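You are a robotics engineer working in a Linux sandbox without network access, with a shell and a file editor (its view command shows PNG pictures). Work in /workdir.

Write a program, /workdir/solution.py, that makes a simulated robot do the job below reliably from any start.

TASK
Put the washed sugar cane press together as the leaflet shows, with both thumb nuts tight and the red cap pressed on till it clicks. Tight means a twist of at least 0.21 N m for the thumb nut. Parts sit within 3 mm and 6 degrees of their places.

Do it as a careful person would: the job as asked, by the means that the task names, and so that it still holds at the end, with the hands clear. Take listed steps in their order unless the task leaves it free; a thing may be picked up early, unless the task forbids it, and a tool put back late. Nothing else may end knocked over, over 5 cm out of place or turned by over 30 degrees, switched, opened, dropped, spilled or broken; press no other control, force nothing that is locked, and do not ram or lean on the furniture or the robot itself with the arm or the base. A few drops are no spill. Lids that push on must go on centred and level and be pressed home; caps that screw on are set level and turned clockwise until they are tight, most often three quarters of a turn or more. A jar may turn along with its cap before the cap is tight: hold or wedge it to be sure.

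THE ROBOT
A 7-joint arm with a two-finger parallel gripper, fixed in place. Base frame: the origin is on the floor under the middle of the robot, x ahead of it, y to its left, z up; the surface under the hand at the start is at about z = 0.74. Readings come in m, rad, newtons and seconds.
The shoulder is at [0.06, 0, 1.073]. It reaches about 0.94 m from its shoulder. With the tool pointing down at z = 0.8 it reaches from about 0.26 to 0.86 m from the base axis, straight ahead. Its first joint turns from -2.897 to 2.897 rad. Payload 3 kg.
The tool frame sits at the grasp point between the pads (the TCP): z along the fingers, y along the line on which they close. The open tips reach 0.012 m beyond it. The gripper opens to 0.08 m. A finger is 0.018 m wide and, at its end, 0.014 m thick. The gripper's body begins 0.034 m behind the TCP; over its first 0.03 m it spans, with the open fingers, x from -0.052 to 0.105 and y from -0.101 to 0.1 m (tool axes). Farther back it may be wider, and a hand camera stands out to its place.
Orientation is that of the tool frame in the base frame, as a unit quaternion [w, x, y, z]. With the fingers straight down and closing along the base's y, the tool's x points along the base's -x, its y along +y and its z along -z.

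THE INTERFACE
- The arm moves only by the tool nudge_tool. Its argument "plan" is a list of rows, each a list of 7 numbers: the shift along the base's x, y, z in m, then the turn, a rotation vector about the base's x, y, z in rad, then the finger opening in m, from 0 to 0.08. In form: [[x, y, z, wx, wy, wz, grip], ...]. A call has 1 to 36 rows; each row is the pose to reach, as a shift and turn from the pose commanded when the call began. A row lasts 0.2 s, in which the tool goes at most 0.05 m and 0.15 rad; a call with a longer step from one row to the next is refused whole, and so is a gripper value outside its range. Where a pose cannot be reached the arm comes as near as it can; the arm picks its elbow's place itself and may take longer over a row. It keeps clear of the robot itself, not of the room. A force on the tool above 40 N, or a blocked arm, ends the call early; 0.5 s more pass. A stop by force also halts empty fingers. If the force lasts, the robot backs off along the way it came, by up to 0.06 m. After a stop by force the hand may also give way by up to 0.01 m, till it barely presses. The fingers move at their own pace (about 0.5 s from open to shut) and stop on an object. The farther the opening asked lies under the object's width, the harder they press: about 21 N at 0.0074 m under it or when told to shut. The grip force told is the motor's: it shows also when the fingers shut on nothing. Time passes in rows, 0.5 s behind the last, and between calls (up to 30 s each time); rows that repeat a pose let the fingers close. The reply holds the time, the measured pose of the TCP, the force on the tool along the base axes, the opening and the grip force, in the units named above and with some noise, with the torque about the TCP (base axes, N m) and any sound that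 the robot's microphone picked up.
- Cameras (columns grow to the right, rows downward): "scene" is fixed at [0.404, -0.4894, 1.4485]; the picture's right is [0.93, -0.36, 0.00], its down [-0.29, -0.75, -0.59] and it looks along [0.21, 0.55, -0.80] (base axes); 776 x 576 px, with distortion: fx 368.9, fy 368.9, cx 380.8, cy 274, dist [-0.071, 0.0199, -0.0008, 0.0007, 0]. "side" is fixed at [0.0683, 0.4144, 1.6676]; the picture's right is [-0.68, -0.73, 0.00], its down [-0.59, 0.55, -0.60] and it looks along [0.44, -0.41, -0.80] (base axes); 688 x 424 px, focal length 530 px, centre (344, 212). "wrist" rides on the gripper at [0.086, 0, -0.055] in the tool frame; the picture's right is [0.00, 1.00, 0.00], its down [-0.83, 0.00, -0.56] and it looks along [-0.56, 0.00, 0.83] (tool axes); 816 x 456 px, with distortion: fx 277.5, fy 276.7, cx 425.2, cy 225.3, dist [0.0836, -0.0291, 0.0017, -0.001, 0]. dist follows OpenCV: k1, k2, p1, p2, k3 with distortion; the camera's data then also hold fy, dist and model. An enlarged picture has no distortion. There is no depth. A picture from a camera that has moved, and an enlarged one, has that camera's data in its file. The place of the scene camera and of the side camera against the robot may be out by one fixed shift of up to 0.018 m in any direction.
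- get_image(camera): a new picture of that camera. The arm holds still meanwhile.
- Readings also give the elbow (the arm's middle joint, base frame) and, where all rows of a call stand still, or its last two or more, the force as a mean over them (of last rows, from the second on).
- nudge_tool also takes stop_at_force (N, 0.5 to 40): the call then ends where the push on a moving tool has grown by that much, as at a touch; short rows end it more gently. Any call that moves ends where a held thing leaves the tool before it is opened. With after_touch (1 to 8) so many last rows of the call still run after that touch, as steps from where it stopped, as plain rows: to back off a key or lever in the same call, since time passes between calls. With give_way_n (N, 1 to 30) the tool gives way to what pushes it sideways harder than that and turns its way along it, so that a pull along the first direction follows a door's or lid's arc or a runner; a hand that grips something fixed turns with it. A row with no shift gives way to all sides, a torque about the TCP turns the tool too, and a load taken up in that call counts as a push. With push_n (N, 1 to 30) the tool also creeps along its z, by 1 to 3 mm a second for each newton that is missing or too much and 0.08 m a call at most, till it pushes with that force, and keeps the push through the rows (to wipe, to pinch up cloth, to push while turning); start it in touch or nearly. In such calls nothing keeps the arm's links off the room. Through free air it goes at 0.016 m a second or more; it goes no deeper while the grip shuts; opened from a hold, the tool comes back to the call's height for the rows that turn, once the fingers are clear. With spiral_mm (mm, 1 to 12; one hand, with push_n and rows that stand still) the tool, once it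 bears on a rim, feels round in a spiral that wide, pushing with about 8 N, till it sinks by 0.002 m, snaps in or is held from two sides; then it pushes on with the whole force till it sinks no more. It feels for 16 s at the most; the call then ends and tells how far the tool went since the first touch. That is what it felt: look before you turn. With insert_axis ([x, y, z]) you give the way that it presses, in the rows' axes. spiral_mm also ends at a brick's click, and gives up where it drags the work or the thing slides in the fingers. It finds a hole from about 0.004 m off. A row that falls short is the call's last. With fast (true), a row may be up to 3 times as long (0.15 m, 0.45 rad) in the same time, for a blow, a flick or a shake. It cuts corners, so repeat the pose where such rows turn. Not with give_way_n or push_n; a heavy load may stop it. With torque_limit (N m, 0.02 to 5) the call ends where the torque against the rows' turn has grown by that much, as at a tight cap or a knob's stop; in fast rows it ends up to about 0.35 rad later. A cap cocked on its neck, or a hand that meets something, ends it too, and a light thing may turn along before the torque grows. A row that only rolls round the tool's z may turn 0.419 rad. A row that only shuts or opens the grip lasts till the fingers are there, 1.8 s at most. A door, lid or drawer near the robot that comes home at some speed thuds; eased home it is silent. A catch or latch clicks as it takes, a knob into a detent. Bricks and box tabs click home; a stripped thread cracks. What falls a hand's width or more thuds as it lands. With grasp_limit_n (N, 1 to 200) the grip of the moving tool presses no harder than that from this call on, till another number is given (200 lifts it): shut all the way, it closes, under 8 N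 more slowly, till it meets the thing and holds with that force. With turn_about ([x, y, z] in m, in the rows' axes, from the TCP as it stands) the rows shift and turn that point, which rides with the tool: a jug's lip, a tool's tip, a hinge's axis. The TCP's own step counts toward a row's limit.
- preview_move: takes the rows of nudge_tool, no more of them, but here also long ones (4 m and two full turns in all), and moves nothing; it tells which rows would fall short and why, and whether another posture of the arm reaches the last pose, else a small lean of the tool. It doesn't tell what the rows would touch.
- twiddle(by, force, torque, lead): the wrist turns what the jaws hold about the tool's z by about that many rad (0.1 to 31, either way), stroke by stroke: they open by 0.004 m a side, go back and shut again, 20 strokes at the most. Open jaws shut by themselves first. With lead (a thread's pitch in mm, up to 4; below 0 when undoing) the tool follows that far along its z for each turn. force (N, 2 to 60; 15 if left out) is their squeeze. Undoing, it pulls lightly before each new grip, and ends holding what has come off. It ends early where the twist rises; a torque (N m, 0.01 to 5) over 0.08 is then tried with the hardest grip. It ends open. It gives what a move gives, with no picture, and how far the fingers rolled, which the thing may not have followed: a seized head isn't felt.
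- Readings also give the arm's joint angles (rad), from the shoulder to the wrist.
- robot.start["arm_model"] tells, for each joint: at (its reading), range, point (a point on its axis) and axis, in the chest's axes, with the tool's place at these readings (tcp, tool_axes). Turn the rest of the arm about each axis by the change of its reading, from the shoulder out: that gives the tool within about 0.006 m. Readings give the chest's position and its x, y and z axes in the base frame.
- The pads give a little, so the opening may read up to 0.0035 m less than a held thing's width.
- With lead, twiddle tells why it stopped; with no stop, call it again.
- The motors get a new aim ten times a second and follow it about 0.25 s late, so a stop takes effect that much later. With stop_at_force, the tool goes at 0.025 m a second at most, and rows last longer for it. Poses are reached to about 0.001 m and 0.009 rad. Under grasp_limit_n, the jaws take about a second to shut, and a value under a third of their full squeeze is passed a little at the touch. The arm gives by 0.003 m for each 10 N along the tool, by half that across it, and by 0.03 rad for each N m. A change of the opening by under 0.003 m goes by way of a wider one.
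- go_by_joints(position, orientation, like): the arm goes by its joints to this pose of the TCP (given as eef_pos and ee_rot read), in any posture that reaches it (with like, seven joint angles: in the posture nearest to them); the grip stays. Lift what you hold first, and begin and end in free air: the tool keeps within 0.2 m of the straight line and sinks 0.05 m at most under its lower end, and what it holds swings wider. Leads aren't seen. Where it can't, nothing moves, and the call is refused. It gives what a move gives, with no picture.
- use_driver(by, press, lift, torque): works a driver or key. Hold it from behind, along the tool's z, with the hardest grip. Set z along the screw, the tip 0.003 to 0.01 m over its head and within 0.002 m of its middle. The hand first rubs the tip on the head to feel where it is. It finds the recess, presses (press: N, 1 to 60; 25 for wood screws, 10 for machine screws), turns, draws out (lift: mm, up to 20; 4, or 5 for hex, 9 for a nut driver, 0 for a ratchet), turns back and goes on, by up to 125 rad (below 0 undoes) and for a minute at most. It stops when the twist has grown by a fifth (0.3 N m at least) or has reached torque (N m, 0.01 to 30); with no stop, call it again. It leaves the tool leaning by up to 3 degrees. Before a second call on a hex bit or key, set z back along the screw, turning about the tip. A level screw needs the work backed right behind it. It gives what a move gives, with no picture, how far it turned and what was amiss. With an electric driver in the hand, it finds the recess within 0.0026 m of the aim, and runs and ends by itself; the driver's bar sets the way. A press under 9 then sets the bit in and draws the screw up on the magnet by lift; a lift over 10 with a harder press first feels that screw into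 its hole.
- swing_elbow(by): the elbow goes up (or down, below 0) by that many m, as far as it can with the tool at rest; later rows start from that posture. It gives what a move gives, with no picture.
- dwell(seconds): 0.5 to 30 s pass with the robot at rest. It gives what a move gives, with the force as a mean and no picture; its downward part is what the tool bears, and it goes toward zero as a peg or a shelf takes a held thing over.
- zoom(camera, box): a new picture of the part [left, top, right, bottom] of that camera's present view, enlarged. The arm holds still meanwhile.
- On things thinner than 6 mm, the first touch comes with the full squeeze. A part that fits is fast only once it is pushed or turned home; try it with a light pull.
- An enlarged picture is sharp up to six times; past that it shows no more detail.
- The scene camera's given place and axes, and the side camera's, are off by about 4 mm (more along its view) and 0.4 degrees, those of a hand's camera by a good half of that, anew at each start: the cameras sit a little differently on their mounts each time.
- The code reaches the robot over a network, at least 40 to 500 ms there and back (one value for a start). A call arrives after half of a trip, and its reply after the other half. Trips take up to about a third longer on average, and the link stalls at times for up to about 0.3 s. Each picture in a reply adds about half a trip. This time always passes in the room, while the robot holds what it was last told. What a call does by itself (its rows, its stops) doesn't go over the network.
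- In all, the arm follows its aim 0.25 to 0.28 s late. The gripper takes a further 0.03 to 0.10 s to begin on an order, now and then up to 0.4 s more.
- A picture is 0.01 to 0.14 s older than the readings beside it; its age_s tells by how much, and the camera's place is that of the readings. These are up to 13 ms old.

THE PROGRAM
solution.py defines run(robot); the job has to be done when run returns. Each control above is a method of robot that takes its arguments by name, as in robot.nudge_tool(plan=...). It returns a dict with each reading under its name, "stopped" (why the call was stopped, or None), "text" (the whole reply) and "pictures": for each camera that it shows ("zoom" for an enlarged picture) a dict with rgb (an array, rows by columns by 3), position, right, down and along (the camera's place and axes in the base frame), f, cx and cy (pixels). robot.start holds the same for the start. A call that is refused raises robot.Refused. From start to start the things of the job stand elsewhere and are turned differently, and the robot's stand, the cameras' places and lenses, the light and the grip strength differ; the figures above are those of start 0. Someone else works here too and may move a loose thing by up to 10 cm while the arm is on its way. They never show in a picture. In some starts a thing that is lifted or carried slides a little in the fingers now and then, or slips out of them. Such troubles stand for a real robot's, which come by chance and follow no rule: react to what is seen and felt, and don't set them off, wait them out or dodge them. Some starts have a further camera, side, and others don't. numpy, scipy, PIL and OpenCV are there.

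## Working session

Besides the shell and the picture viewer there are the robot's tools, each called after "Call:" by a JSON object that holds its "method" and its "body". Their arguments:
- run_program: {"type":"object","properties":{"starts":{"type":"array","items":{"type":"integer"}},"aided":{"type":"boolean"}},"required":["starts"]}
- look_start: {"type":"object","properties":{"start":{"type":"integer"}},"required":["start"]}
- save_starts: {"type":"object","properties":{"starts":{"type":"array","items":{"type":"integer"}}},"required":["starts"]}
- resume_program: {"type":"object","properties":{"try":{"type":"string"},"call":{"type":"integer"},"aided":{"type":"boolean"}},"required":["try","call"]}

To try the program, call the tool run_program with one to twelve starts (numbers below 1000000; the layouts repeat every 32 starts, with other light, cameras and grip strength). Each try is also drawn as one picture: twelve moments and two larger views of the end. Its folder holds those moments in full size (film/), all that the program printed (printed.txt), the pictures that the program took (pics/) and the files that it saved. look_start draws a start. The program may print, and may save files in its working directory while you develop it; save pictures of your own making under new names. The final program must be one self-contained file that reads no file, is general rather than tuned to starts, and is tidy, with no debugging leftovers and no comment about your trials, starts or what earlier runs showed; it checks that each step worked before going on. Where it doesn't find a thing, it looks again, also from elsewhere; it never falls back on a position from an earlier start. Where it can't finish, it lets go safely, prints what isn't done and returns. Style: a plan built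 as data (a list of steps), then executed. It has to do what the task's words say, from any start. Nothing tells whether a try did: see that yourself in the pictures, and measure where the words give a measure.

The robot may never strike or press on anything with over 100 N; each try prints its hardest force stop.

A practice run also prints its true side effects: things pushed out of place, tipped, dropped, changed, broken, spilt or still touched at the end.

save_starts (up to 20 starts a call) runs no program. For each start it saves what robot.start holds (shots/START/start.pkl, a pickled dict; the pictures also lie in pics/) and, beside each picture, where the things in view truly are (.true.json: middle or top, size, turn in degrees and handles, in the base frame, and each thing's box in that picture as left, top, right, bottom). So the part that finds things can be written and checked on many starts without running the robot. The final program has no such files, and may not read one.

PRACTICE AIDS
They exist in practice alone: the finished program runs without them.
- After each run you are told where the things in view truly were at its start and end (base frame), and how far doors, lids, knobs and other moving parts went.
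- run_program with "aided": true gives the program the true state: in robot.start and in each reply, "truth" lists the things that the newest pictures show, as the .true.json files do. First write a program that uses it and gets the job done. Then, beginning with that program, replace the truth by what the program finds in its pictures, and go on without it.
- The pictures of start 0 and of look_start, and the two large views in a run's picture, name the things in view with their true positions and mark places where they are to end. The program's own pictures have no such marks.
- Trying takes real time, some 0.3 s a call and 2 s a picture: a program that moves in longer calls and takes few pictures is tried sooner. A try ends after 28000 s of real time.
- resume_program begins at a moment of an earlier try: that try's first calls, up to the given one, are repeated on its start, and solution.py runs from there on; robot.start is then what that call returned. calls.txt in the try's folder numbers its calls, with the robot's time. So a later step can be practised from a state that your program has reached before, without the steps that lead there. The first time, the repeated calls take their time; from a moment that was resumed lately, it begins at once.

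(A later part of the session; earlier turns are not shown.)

```bash
cd /workdir && ls && cat build.py && wc -l src/*.py
```

```text
S.py
__pycache__
a.py
build.py
d1.py
drops.py
e1.py
endsheet.py
fitlib.py
fitpics.py
fits.py
holds.py
lay.py
lg.sh
lib0.py
m1.py
m2.py
m3.py
pic.py
pics
plot.py
q.py
rep.py
rp.py
runs
scen_drag.py
scen_drop.py
scen_holder.py
scen_nut.py
scen_slip.py
sheet.py
shots
solution.py
src
src_bak_s10
src_bak_s10b
src_bak_s11a
src_bak_s11b
src_bak_s4
src_bak_s6
src_bak_s7
src_bak_s8
src_bak_s9
st.py
start0
summ.py
t1.py
t10.py
t11.py
t12.py
t13.py
t14.py
t15.py
t16.py
t17.py
t18.py
t19.py
t2.py
t20.py
t21.py
t22.py
t23.py
t24.py
t3.py
t4.py
t5.py
t6.py
t7.py
t8.py
t9.py
tmp
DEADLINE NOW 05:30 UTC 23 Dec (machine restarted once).
72: after a real slip the nut slid down the stud to 133.6 without catching the thread (normal catch at 140.5-140.9) -> spins for ever. Suspect it fell upside down; check.
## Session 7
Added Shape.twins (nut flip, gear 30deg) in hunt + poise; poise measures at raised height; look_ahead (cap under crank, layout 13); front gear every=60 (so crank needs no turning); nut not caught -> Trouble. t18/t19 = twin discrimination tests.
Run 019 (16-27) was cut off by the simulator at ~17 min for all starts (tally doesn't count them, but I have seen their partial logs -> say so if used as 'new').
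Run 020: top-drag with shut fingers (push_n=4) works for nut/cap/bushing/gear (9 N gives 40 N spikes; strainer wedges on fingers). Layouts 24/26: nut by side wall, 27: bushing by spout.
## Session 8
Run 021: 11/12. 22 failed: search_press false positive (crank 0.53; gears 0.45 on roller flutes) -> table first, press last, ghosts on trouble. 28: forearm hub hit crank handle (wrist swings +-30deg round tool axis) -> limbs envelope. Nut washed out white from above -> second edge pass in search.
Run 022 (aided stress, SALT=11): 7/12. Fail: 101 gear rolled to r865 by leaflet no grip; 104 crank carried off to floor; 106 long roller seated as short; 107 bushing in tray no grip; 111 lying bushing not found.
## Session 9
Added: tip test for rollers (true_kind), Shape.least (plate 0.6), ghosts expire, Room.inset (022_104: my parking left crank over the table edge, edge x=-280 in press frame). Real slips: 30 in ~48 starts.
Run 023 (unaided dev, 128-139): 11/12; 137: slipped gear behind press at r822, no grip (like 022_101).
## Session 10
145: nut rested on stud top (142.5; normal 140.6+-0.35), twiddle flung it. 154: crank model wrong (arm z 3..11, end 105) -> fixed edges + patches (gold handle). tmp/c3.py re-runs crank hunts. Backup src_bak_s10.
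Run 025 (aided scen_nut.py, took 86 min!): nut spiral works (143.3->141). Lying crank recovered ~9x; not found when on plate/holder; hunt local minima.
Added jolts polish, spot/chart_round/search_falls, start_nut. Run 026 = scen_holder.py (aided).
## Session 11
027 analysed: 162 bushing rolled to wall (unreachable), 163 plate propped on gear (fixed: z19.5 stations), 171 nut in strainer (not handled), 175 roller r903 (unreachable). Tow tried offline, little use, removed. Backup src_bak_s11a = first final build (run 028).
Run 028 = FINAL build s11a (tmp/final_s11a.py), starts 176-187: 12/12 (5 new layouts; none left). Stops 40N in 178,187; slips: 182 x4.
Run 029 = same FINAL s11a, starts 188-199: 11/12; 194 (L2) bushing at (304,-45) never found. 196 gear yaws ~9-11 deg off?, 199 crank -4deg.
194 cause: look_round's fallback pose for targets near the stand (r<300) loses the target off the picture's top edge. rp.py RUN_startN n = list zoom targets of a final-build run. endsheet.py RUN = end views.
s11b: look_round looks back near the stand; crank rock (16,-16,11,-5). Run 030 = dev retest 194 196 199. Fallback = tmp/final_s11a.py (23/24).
import sys,glob,re,base64,pickle
mode=sys.argv[1]; extra=sys.argv[2:]
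src=''.join(open(f).read() for f in sorted(glob.glob('src/p*.py')))
if mode=='final':
    src=''.join(l for l in src.splitlines(True) if not l.rstrip().endswith('#D'))
else:
    src+='\n\n'+open('src/dev.py').read()
    for f in extra:
        if f.endswith('.pkl'):
            src+='\nRESUME=%r\n'%base64.b64encode(open(f,'rb').read()).decode(); print('resume after call',pickle.load(open(f,'rb'))['calls'])
        elif '=' in f: src+='\n'+f+'\n'
        else: src+='\n'+open(f).read()
open('S.py' if mode=='lib' else 'solution.py','w').write(src)
    69 src/dev.py
   378 src/p1_geometry.py
   211 src/p2_vision.py
   240 src/p3_detect.py
   180 src/p4_arm.py
   341 src/p5_plan.py
   645 src/p6_job.py
  2064 total
```

```bash
cd /workdir && diff -r src src_bak_s11a; python3 build.py final && cp solution.py tmp/final_s11b.py && wc solution.py && awk 'length>120' solution.py | wc -l; grep -n '#D' solution.py | wc -l; python3 -m pyflakes solution.py 2>&1 | head; python3 -c "import ast;ast.parse(open('solution.py').read());print('ok')"; grep -n -i -E "open\(|pickle|truth|trial|start [0-9]|layout|debug" solution.py | head -20
```

```text
diff -r src/p6_job.py src_bak_s11a/p6_job.py
15d14
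<     rock: tuple = (3.5, -3.5)    # turns past its place that take up the play of what it drives, in degrees
32c31
<     Step("crank", FRONT, 171, 147, "key_on", phase=210, every=360, corner=30, rock=(16, -16, 11, -5)),
---
>     Step("crank", FRONT, 171, 147, "key_on", phase=210, every=360, corner=30),
172c171
<         """Enlarged pictures of these points from three sides; near the stand, the camera looks back at them."""
---
>         """Enlarged pictures of these points from three sides."""
175,178c174,175
<             outward = [(share * side, slant, 1) for share, slant in ((1, 24), (0.7, 32), (0.5, 40), (0.3, 50))]
<             back = product([150 + 0.4 * side], (32, 40, 50), (1, 1.25, 1.5))
<             self.go_to_look([viewpoint(middle, azimuth(pose(middle)) + facing * DEG, slant * DEG, far * distance)
<                              for facing, slant, far in (*outward, *back, (0.3 * side, 35, 1))])
---
>             self.go_to_look([viewpoint(middle, azimuth(pose(middle)) + share * side * DEG, slant * DEG, distance)
>                              for share, slant in ((1, 24), (0.7, 32), (0.5, 40), (0.3, 50), (0.3, 35))])
541c538
<         """Slip a part on its hexagon, turn it and what it drives to where they belong, and lower it home."""
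---
>         """Slip a part on its hexagon, turn it with the roller to where it belongs, and lower it home."""
545c542
<             for play in (*step.rock, 0):
---
>             for play in (3.5, -3.5, 0):
 1971 12172 97375 solution.py
0
0
python3.13: No module named pyflakes
ok
```

```bash
cd /workdir && cat src/p6_job.py
```

```text
# ---------------------------------------------------------------- the job

@dataclass
class Step:
    kind: str
    at: tuple                 # where the part's axis stands in the press
    entry: float              # the height of its foot when it first meets the press
    foot: float               # the height of its foot when it is home
    action: str = "set_in"
    phase: float = 0.0        # its turn against the press, in degrees
    every: float = 10.0       # the turn after which it fits again
    corner: float = 0.0       # where its hexagon has a corner
    rock: tuple = (3.5, -3.5)    # turns past its place that take up the play of what it drives, in degrees


PLAN = [
    Step("strainer", DRAIN, 51, 41),
    Step("bushing", FRONT, 56, 42),
    Step("bushing", LEFT, 56, 42),
    Step("bushing", RIGHT, 56, 42),
    Step("short roller", LEFT, 64, 46),
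    Step("short roller", RIGHT, 64, 46),
    Step("long roller", FRONT, 64, 46),
    Step("plate", (0, 0), 171, 121, every=360),
    Step("nut", POSTS[0], 142.5, 133, "screw_on"),
    Step("nut", POSTS[1], 142.5, 133, "screw_on"),
    Step("gear", FRONT, 171, 133, "key_on", phase=0, every=60),
    Step("gear", LEFT, 153, 133, "key_on", phase=21, every=30),
    Step("gear", RIGHT, 153, 133, "key_on", phase=9, every=30),
    Step("crank", FRONT, 171, 147, "key_on", phase=210, every=360, corner=30, rock=(16, -16, 11, -5)),
    Step("cap", FRONT, 171, 162, "press_on"),
]
FURNISHINGS = ("carton", "leaflet", "holder")
NUT_TORQUES = (0.28, 0.28, 0.28, 0.28, 0.25, 0.25, 0.23)    # N m, lower where the fingers slip on the nut
ATTEMPTS = 12


def sits(kind, place, seat):
    """Whether a part at this place counts as being in the seat."""
    askew = abs(wrap(heading(place[:3, 0]) - heading(seat[:3, 0]))) if SHAPES[kind].period > 1 else 0
    return norm((place - seat)[:3, 3]) < 4 and tilt(place) < 5 * DEG and askew < 5 * DEG


class Job:
    def __init__(self, robot):
        self.arm = Arm(robot)
        self.troubles = (Trouble, robot.Refused, ValueError)    # the last where a picture holds nothing to fit
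        self.press = None
        self.things = []
        self.surveys = 0
        self.strays = set()       # the kinds of which one got out of hand and may lie anywhere, any way up
        self.falls = []           # things that slipped, each set on the table under where it did
        self.ghosts = []          # things that were seen from afar, but not from near by
        self.shunned = []         # tool poses at which taking or leaving a thing has failed
        self.held = None          # the thing in the fingers
        self.hold = np.eye(4)     # the tool's pose in that thing's frame
        self.width = 0.0          # the gap of the fingers on it

    # ------------------------------------------------------------ moving

    @property
    def room(self):
        return Room([thing for thing in self.things if thing is not self.held], self.shunned)

    @property
    def load(self):
        """The pose of the held thing."""
        return self.arm.tool @ inv(self.hold)

    def move(self, poses, opening=None, retreat=False, **options):
        """Go through poses, minding the held thing and the arm. Gives the reason for a stop."""
        stopped = self.arm.follow(poses, opening, **options)
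        if self.held and (self.arm.gap < self.width - 4 or "left the tool" in str(stopped)):
            lost, lost.place, self.held = self.held, come_to_rest(self.held.shape, self.load), None
            self.things.remove(lost)
            self.falls.append(lost)
            self.strays.add(lost.kind)
            raise Trouble(f"the {lost.kind} slipped out of the fingers")
        if "leant on" in self.arm.reply["text"] and not retreat:
            raise Trouble("the arm touched something")
        return stopped

    def travel(self, tool, opening=None, floor=CRUISE):
        arm = self.arm
        for _ in range(3):
            if self.held:
                path = self.room.route(arm.aim, tool, arm.gap, (self.held.shape, inv(self.hold)))
            else:
                arm.unwind()
                path = self.room.route(arm.aim, tool, max(arm.gap, opening or 0), floor=floor)
            stopped = self.move(path, opening)
            if not stopped:
                return
            if stopped != SHORT:
                break
            if arm.winding > 1.2:
                arm.unwind()
        raise Trouble(f"the arm was held up on its way ({stopped})")

    def feel_down(self, depth, force, step=1.5):
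        """Lower the tool until it meets something; tells if it did."""
        rows = [above(self.arm.aim, -down) for down in np.linspace(0, depth, int(abs(depth) / step) + 2)[1:]]
        return bool(self.move(rows, stop_at_force=force))

    def rise(self):
        return self.move([within_reach(above(self.arm.aim, max(30, 210 - self.arm.aim[2, 3])))], retreat=True)

    def go_to_look(self, tools, floor=CRUISE):
        """Take the empty hand to the first of these poses that it reaches, or as near as it can get."""
        tool = self.room.raised(next(filter(reachable, tools), within_reach(tools[-1])), 80, floor=floor)
        try:
            self.travel(within_reach(tool), 80, floor)
        except Trouble:
            self.rise()

    # ------------------------------------------------------------ looking

    def find_press(self):
        """Find the press, and with it the camera's true place on the hand."""
        arm = self.arm
        views = [View(picture) for picture in arm.reply["pictures"].values()]
        for bearing in (0, 35, 70, -35, -70, None):
            mark, place = max(map(spot_press, views), key=lambda fit: fit[0])
            log('press', mark, ps(place))  #D
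            if mark > 0.5 and self.measure_press(place):
                return
            if bearing is not None:
                target = SHOULDER * (1, 1, 0) + 560 * turn(z=bearing * DEG)[:3, 0]
                self.move([within_reach(above(arm.aim, max(350 - arm.aim[2, 3], 0)))])
                self.move(between(arm.aim, viewpoint(target, bearing * DEG, 22 * DEG, 450)), 80)
                views = [arm.picture(), arm.picture("scene")]
        raise Trouble("the press is nowhere to be seen")

    def measure_press(self, place):
        self.press = Thing("press", place, fixed=True)
        self.things = [self.press]
        bed, views = carry(place, ring(70, 55, -25)[:, :3]), []
        for roll, slant, distance in ((-80, 22, 320), (-80, 26, 185), (10, 26, 185), (55, 14, 330),
                                      (100, 26, 185), (190, 26, 185)):
            tool = viewpoint(bed.mean(axis=0), azimuth(place) + roll * DEG, slant * DEG, distance)
            self.travel(within_reach(tool), 80, floor=CRUISE if views else 280)
            views.append(self.arm.zoom(bed, 15))
        self.press.place, fix, support = calibrate(place, views)
        if support > 0.45:
            self.arm.fix = fix
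        return support > 0.45

    @property
    def known(self):
        return [thing for thing in self.things if thing.fixed or thing.measured]

    def missing(self):
        """How many things of each kind are neither in their seats nor measured."""
        return Counter([*FURNISHINGS, *(step.kind for step in PLAN)]) - Counter(thing.kind for thing in self.known)

    def survey(self):
        """Look the whole table over afresh, each time from other places."""
        frame, views = self.press.place, []
        askew, aside = ((0, 0), (25, 50), (-25, -50))[self.surveys % 3]
        self.surveys += 1
        for x, y in (*((-130, y) for y in (-390, -130, 130, 390)), *((80, y) for y in (390, 130, -130, -390))):
            target = carry(frame, np.array([[x, y + aside, 0.0]]))[0]
            self.go_to_look([viewpoint(target, heading(frame[:3, 0]) + askew * DEG, slant * DEG, 400)
                             for slant in (10, 18, 26, 34, 42, 50, 10)], floor=280)
            views.append(self.arm.picture())
        self.things = self.known + Chart(frame, BENCH, views).search(self.missing(), self.known + self.ghosts)
        trace_survey(self, views)  #D

    def look_round(self, points, distance, border):
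        """Enlarged pictures of these points from three sides; near the stand, the camera looks back at them."""
        middle, views = (points.min(axis=0) + points.max(axis=0)) / 2, []
        for side in (-60, 30, 120) if self.surveys % 2 else (90, 0, -70):
            outward = [(share * side, slant, 1) for share, slant in ((1, 24), (0.7, 32), (0.5, 40), (0.3, 50))]
            back = product([150 + 0.4 * side], (32, 40, 50), (1, 1.25, 1.5))
            self.go_to_look([viewpoint(middle, azimuth(pose(middle)) + facing * DEG, slant * DEG, far * distance)
                             for facing, slant, far in (*outward, *back, (0.3 * side, 35, 1))])
            views.append(self.arm.zoom(points, border))
        return views

    def search_press(self):
        """The stray parts that seem to have fallen on the press or against it."""
        strays, found = [kind for kind in self.missing() if kind in self.strays], []
        if strays:
            views = self.look_round(np.vstack([thing.cloud for thing in self.things if thing.fixed]), 300, 30)
        for stray in strays:
            bounds = np.add(TRAY, max(30, 0.6 * SHAPES[stray].size) * np.array([-1, 1, -1, 1]))
            chart = Chart(self.press.place, bounds, views)
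            for _ in range(self.missing()[stray]):
                if not (thing := self.spot(chart, stray, self.known + self.ghosts + found)):
                    break
                found.append(thing)
        return found

    def take_stock(self):
        """Find the loose things afresh. One that seems to be on the press counts if the table lacks it."""
        for thing in self.things:
            thing.measured &= thing.kind not in self.strays
        suspects = self.search_press()
        self.survey()
        rivals = [thing for thing in self.room.loose if any(thing.kind == each.kind for each in suspects)]
        self.things += suspects
        for thing in rivals:
            with suppress(Trouble):
                self.examine(thing)
        for thing in suspects:
            if thing.kind in self.missing() and all(norm(other.middle - thing.middle) > 9 for other in self.known):
                thing.measured = True
            else:
                self.things.remove(thing)

    def neighbours(self, thing):
        return [other for other in self.things if other is not thing and apart(other.place, thing.place) < 200]

    def lookalikes(self, kind):
        """A kind, and those that may be mistaken for it."""
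        family = next(family for family in FAMILIES if kind in family)
        return [other for other in family if other == kind or other in self.missing()]

    def true_kind(self, kind, place, views):
        """The kind of a fitted thing, with a second look at a roller's tip, where alone the two differ."""
        def support(other):
            return refine(TIPS[other], place, views, (0.7, 0.7, 0.7, 0, 0, 0), (1, 0.7, 0.5, 0.4))[1]
        if kind not in TIPS:
            return kind
        return max(self.lookalikes(kind), key=lambda other: support(other) + 0.1 * (other == kind))

    def spot(self, chart, kind, others):
        """Such a part, or one that looks like it, where a chart shows it best; None if it shows none."""
        mark, thing = max((chart.hunt(each, others) for each in self.lookalikes(kind)), key=lambda fit: fit[0])
        if mark < SHAPES[kind].least:
            return None
        return Thing(self.true_kind(thing.kind, thing.place, chart.views), thing.place)

    def chart_round(self, thing, reach):
        """A chart of the table within reach of a thing's middle, from three sides."""
        x, y, _ = carry(inv(self.press.place), thing.middle[None])[0]
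        return Chart(self.press.place, (x - reach, x + reach, y - reach, y + reach),
                     self.look_round(thing.cloud, 138 + reach + 0.75 * thing.shape.size, reach))

    def examine(self, thing):
        """Measure a loose thing from three sides, whichever way up it lies, and make sure of its kind."""
        others = [other for other in self.neighbours(thing) if other.fixed or norm(other.middle - thing.middle) > 30]
        found = self.spot(self.chart_round(thing, 22 + thing.shape.size / 4), thing.kind, others)
        if not found:
            self.things.remove(thing)
            self.ghosts.append(thing)
            raise Trouble(f"the {thing.kind} is not where it was seen")
        expected, thing.kind, thing.place, thing.measured = thing.kind, found.kind, found.place, True
        if thing.kind != expected:
            raise Trouble(f"what looked like a {expected} is a {thing.kind}")

    def search_falls(self, kind):
        """If the table lacks such a part, look where one slipped: it may have come to lie on something."""
        falls = [fall for fall in self.falls if fall.kind == kind]
        for thing in self.room.loose if falls else ():
            if thing.kind == kind and not thing.measured:
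                with suppress(Trouble):
                    self.examine(thing)
        for fall in reversed(falls):
            if kind in self.missing() and (found := self.spot(self.chart_round(fall, 90), kind, self.things)):
                found.measured = True
                self.things.append(found)

    def inspect(self, thing):
        """Measure a loose thing from where the hand is, and from all round if that leaves a doubt."""
        start = thing.place
        view = self.arm.zoom(thing.cloud, 14)
        pivot = upright(*thing.middle[:2], heading(start[:3, 1]))
        if tilt(start) > 60 * DEG or thing.shape.period > 1:
            yaws = np.concatenate([span(12.5, 2.5), span(12.5, 2.5) + 180])
        else:
            yaws = span(30 if thing.shape.period else 0, 2.5)
        places = grid_of(start, pivot, span(11, 1.2), span(11, 1.2), turns=[turn(z=yaw * DEG) for yaw in yaws])
        fits = {kind: best_fit(SHAPES[kind], places, [view], 1.2, (3, 3, 0, 0, 0, 0.1 * (len(yaws) > 1)),
                               inv(start) @ pivot, screens_of(self.neighbours(thing)))
                for kind in self.lookalikes(thing.kind)}
        place, support = fits[thing.kind]
        trace_fit('inspect', view, thing.shape, start, place, support)  #D
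        log('   rivals', *['%s %.2f' % (k, f[1]) for k, f in fits.items()])  #D
        if support > max(0.62, *(rival - 0.05 for _, rival in fits.values())) \
                and self.true_kind(thing.kind, place, [view]) == thing.kind:
            thing.place, thing.measured = place, True
        else:
            self.examine(thing)

    def measure_hold(self, twins=()):
        """Find out how the held thing has moved in the fingers; tells if it could."""
        arm, shape = self.arm, self.held.shape
        view = arm.zoom(carry(self.load, shape.core), 10)
        tool = view.reported @ inv(MOUNT)
< truncated lines 293-331 >
...        break
        return heading(max(fits, key=lambda fit: fit[1])[0][:3, 0])

    def check(self, thing, seat):
        """Look if a part that was let go sits in its seat."""
        shape = thing.shape
        view = self.arm.zoom(carry(seat, shape.core), 10)
        yaws = span({"gear": 30, "crank": 12}.get(thing.kind, 0), 3)
        places = grid_of(seat, seat, span(1, 1), span(1, 1), np.arange(-3, 26), [turn(z=yaw * DEG) for yaw in yaws])
        place, support = best_fit(shape, places, [view], 1.0, (0.3, 0.3, 3, 0.02, 0.02, 0.1 * bool(shape.period)),
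                                  screens=screens_of(self.neighbours(thing)))
        trace_fit('check', view, shape, seat, place, support, self.press.place)  #D
        if support < 0.5 or not sits(thing.kind, place, seat):
            raise Trouble(f"the {thing.kind} does not sit in its place")
        thing.place = place

    # ------------------------------------------------------------ taking and leaving

    def reach_down(self, thing, grip):
        """Lower the fingers beside a thing."""
        arm, tool = self.arm, thing.place @ grip.tool
        thing.measured = False
        over = above(tool, thing.cloud[:, 2].max() - lowest(fingers(grip.opening), tool) + 4)
        self.move(between(arm.aim, above(tool, arm.aim[2, 3] - tool[2, 3])), grip.opening)
        if self.move([over, over], stop_at_force=8) not in (None, SHORT):
            raise Trouble(f"the hand met something over the {thing.kind}")
        arm.settle(tool, 0.8)
        if self.feel_down(arm.tool[2, 3] - tool[2, 3], 6, step=4) and arm.tool[2, 3] > tool[2, 3] + 2.5:
            raise Trouble(f"the fingers met something on their way down to the {thing.kind}")

    def pick(self, thing, grip):
        arm = self.arm
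        self.reach_down(thing, grip)
        arm.grip(0)
        if abs(arm.gap + 0.5 - grip.width) > 3:
            if arm.gap > 3:
                self.strays.add(thing.kind)
            arm.grip(grip.opening)
            raise Trouble(f"the fingers did not close on the {thing.kind}")
        self.held, self.width, self.hold = thing, arm.gap, inv(thing.place) @ arm.tool
        closing = self.hold[:3, 1]
        self.hold[:3, 3] -= closing * (closing @ (self.hold - grip.tool)[:3, 3])

    def push(self, thing, grip, place):
        arm, way = self.arm, (place - thing.place)[:3, 3]
        self.reach_down(thing, grip)
        start, on_top = arm.tool, lowest(fingers(0), arm.tool) > thing.middle[2] + 2
        path = [pose(share * way) @ arm.aim for share in np.linspace(0, 1, int(norm(way) / 3) + 2)]
        if on_top:
            self.move(path[:1] * 3 + path, push_n=4.5, insert_axis=[0, 0, -1])
        else:
            self.move(path, stop_at_force=15)
            self.move([pose(-5 * unit(way)) @ arm.aim])
        thing.place = pose((arm.tool - start)[:3, 3] * (1, 1, 0) - unit(way)) @ thing.place
        self.rise()

    def let_go(self, play=8):
        arm = self.arm
        self.held.place, self.held = self.load, None
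        self.move([arm.aim] * 2, self.width + 1.5 + play, retreat=True)
        self.move([above(arm.aim, 5), above(arm.aim, 15), above(arm.aim, 35)], retreat=True)

    def park(self, place):
        """Leave the held thing on the table."""
        thing = self.held
        self.travel(above(place, 45) @ self.hold)
        if not (sure := self.measure_hold()):
            self.strays.add(thing.kind)
        self.move([above(place, 42) @ self.hold] * 2)
        if not self.feel_down(36, 5, step=5):
            self.feel_down(14 if sure else 50, 3, step=1)
        elif sure and self.load[2, 3] > place[2, 3] + 14:
            raise Trouble(f"something lies where the {thing.kind} was to be left")
        self.let_go(12)
        thing.place = come_to_rest(thing.shape, thing.place)

    @property
    def spots(self):
        """Places on the table that may serve to leave a part at."""
        x, y = np.meshgrid(np.arange(-210, 170, 20.0), np.arange(-500, 501, 20.0))
        spots = carry(self.press.place, np.column_stack([x.ravel(), y.ravel(), 0 * x.ravel()]))
        for tool in self.shunned:
            spots = spots[norm(spots[:, :2] - tool[:2, 3], axis=1) > 70]
        return spots[abs(norm((spots - SHOULDER)[:, :2], axis=1) - 550) < 150]

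    def choose(self, kind, seats):
        """The loose part to use next: one that lies on the press, else the easiest to take."""
        loose = [thing for thing in self.things if thing.kind == kind and not thing.fixed]
        if not loose:
            self.strays.add(kind)
            self.ghosts = []
            raise Trouble(f"no {kind} was found")
        return min(loose, key=lambda thing: (thing.cloud[:, 2].min() < 25, not direct(self.room, thing, seats, 1),
                                             apart(thing.place, self.press.place)))

    def fetch(self, wanted, seats):
        """Get a part into the fingers by a grip that serves its seat."""
        for _ in range(16):
            if wanted.kind in self.strays and not wanted.measured:
                self.examine(wanted)
            move = next_move(self.room, wanted, seats, self.spots)
            thing, grip, place = move.thing, move.grip, move.place
            log(' grip', thing.kind, ts(thing.place @ grip.tool), grip.tool[:3, 3], grip.opening, grip.cost, place is not None and ps(place))  #D
            tool = thing.place @ grip.tool
            way = inv(self.arm.aim) @ hover(tool)
            if norm(way[:3, 3]) > 6 or norm(turn_between(np.eye(4), way)) > 6 * DEG:
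                self.travel(hover(tool), grip.opening)
            if not thing.measured:
                self.inspect(thing)
                continue
            with self.risking(tool):
                if grip.width:
                    self.pick(thing, grip)
                else:
                    self.push(thing, grip, place)
            if place is None:
                return
            if grip.width:
                with self.risking(place @ grip.tool):
                    self.park(place)
        raise Trouble(f"the {wanted.kind} could not be brought into a good grip")

    @contextmanager
    def risking(self, tool):
        """A tool pose stays shunned if the work at it ends in trouble."""
        self.shunned.append(tool)
        yield
        self.shunned.pop()

    # ------------------------------------------------------------ seating parts

    def poise(self, step, seats, shaft):
        """Bring the held part exactly over the seat that suits the hand, in line with the shaft; gives the seat."""
        arm, room, thing, height = self.arm, self.room, self.held, step.entry - step.foot + 3
        seat = room.best_place(seats, self.hold, self.width + 8)
        self.travel(room.raised(above(seat, height + 10) @ self.hold, arm.gap, (thing.shape, inv(self.hold))))
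        sure = self.measure_hold(thing.shape.twins)
        seats = [seat for seat in seats if norm(turn_between(self.load, seat)) < 36 * DEG]
        if not (sure and seats):
            raise Trouble(f"the {thing.kind} does not sit in the fingers as it should")
        seat = min(seats, key=lambda seat: norm(turn_between(self.load, seat)))
        askew = 0.0 if shaft is None else wrap(shaft + step.corner * DEG - heading(seat[:3, 0]), 60 * DEG)
        log(' askew', np.degrees(askew))  #D
        tool = above(seat, height) @ turn(z=askew) @ self.hold
        self.move([above(tool, max(arm.aim[2, 3] - tool[2, 3] - 8, 3))] * 2)
        if self.feel_down(arm.aim[2, 3] - tool[2, 3], 10, step=5):
            raise Trouble(f"the {thing.kind} met something over its seat")
        arm.settle(tool, 0.5, inv(self.hold))
        return seat

    def swivel(self, angle, lift=0.0):
        """Turn the held thing about its own axis."""
        place = above(self.arm.aim, lift) @ inv(self.hold)
        shares = [*np.linspace(0, 1, int(abs(angle) / 0.06) + 2), 1]
        self.move([place @ turn(z=angle * share) @ self.hold for share in shares])

    def sink(self, goal, beyond, swivels=(), feel_round=True):
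        """Lower the held thing's foot to a height, feeling for the way in where it catches."""
        for angle in (0, *swivels):
            if angle:
                self.swivel(angle * DEG, lift=1.5)
            self.feel_down(max(self.load[2, 3] - goal + beyond, 0), 8)
            for _ in range(2 * feel_round):
                if self.load[2, 3] > goal + 2.5:
                    self.move([self.arm.aim] * 3, push_n=10, spiral_mm=3.5)
            if self.load[2, 3] > goal + 3.5 and not angle:
                self.measure_hold()
            log(' height', self.load[2, 3], goal)  #D
            if self.load[2, 3] < goal + 3.5:
                return
        raise Trouble(f"the {self.held.kind} did not go in")

    def set_in(self, step, seat):
        self.sink(step.foot, 3, swivels=(0.7, -1.4))
        self.let_go()

    def start_nut(self, step):
        """Lower the held nut until the tip of the stud is in its bore."""
        fresh = self.load[2, 3] > step.entry + 1
        self.feel_down(max(self.load[2, 3] - step.foot, 1), 5, step=1)
        for _ in range(2):
            if self.load[2, 3] > step.entry - 1.2:
                self.move([self.arm.aim] * 3, push_n=6, spiral_mm=3)
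        log(' height', self.load[2, 3], step.foot)  #D
        if fresh and not step.foot + 4 < self.load[2, 3] < step.entry - 0.4:
            raise Trouble("the nut does not take to the thread")

    def screw_on(self, step, seat):
        self.start_nut(step)
        arm, nut = self.arm, self.held
        roll = arm.reply["joint angles"][6]
        nut.place, self.held = seat, None
        for spell, torque in enumerate(NUT_TORQUES):
            arm.call("twiddle", by=31, force=15, torque=torque, lead=1.25)
            arm.aim, arm.opening = arm.tool, arm.gap
            if arm.gap < self.width - 4:
                if arm.gap > 3:
                    self.held, self.width, arm.opening = nut, arm.gap, 0.0
                raise Trouble("the nut came off its stud")
            if tight := "torque asked for" in arm.reply["text"]:
                break
            if spell > 1 and arm.tool[2, 3] > step.foot + 17:
                self.feel_down(arm.tool[2, 3] - step.foot - 15, 5)
        back = roll - arm.reply["joint angles"][6]
        self.move([above(arm.aim, 15), above(arm.aim, 35)])
        self.move([arm.aim @ turn(z=back * share) for share in np.linspace(0, 1, 9)[1:]])
        if not tight:
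            raise Trouble("the nut did not come tight")

    def key_on(self, step, seat):
        """Slip a part on its hexagon, turn it and what it drives to where they belong, and lower it home."""
        keyed = 148 if step.kind == "gear" else 152
        self.sink(keyed - 0.7, -0.7, swivels=(8, -16, 24, -32))
        if self.load[2, 3] > step.foot + 2 or step.kind == "crank":
            for play in (*step.rock, 0):
                self.swivel(wrap(heading(seat[:3, 0]) + play * DEG - heading(self.load[:3, 0])), lift=0.1)
            self.sink(step.foot, 3, swivels=(10, -20, 25), feel_round=step.kind == "crank")
        self.let_go(6)

    def press_on(self, step, seat):
        arm = self.arm
        arm.sounds = ""
        self.sink(step.foot + 1.5, 2)
        for force in (22, 34):
            if not arm.heard_click:
                self.feel_down(3 + 0.4 * force, force, step=1)
        log(' height', self.load[2, 3], step.foot)  #D
        if not arm.heard_click:
            raise Trouble("the cap did not click")
        self.move([arm.tool])
        self.let_go()

    def carry_out(self, step):
        seats = [self.press.place @ upright(*step.at, (step.phase + yaw) * DEG, step.foot)
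                 for yaw in np.arange(0, 360, step.every)]
        thing = self.choose(step.kind, seats)
        if thing.measured and any(sits(step.kind, thing.place, seat) for seat in seats) \
                and {"screw_on": False, "press_on": self.arm.heard_click}.get(step.action, True):
            thing.fixed = True
            return
        shaft = self.measure_shaft(step) if step.action == "key_on" else None
        self.fetch(thing, seats)
        try:
            if apart(self.load, seats[0]) < 2.5 and tilt(self.load) < 5 * DEG and self.load[2, 3] < step.entry + 1:
                seat = min(seats, key=lambda seat: norm(turn_between(self.load, seat)))
            else:
                seat = self.poise(step, seats, shaft)
            getattr(self, step.action)(step, seat)
            self.check(thing, seat)
        except Trouble:
            self.strays.add(step.kind)
            raise
        thing.fixed = True

    # ------------------------------------------------------------ mending what went wrong

    def put_down(self):
        """Come up, and leave what the fingers hold on the table."""
        if self.rise() not in (None, SHORT) and self.held:
            self.strays.add(self.held.kind)
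            self.let_go()
        if thing := self.held:
            thing.place = self.load
            grip, steady = Grip(self.hold, self.width, min(self.width + 14, 80)), thing.shape.steady
            for rest in leavings(thing, self.hold, grip.opening, (0, steady, -steady, AS_IT_LIES, *ON_SIDE)):
                if (place := self.room.parking(thing, grip, rest, self.spots, lambda *moved: True)) is not None:
                    with self.risking(place @ self.hold):
                        return self.park(place)
            raise Trouble(f"there is no place to leave the {thing.kind}")

    def do(self, step):
        self.ghosts, self.shunned = [], []
        for thing in self.things:
            thing.measured = False
        for attempt in range(ATTEMPTS):
            try:
                if attempt:
                    self.put_down()
                    self.take_stock()
                if attempt > 1:
                    self.search_falls(step.kind)
                return self.carry_out(step)
            except self.troubles as trouble:
                print(f"{step.kind}: {trouble}")
                log('TROUBLE', trouble)  #D
                trace_scene(self)  #D
        raise Trouble(f"the {step.kind} could not be fitted")

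    def withdraw(self):
        """Leave the hand empty and clear of everything."""
        with suppress(*self.troubles):
            self.put_down()
        with suppress(*self.troubles):
            if self.held:
                self.feel_down(self.load[2, 3] + 20, 4, step=4)
                self.let_go()
        with suppress(*self.troubles):
            self.rise()


def run(robot):
    job, steps = Job(robot), list(PLAN)
    resume(job)  #D
    try:
        job.find_press()
        job.survey()
        while steps:
            skip(job, steps[0])  #D
            job.do(steps[0])
            del steps[0]
        print("The press is put together.")
    except job.troubles as trouble:
        print(f"Giving up: {trouble}. Not done: {', '.join(step.kind for step in steps)}.")
    finally:
        job.withdraw()
```

```bash
cd /workdir && cmp solution.py tmp/final_s11b.py
```

```text
(no output)
```

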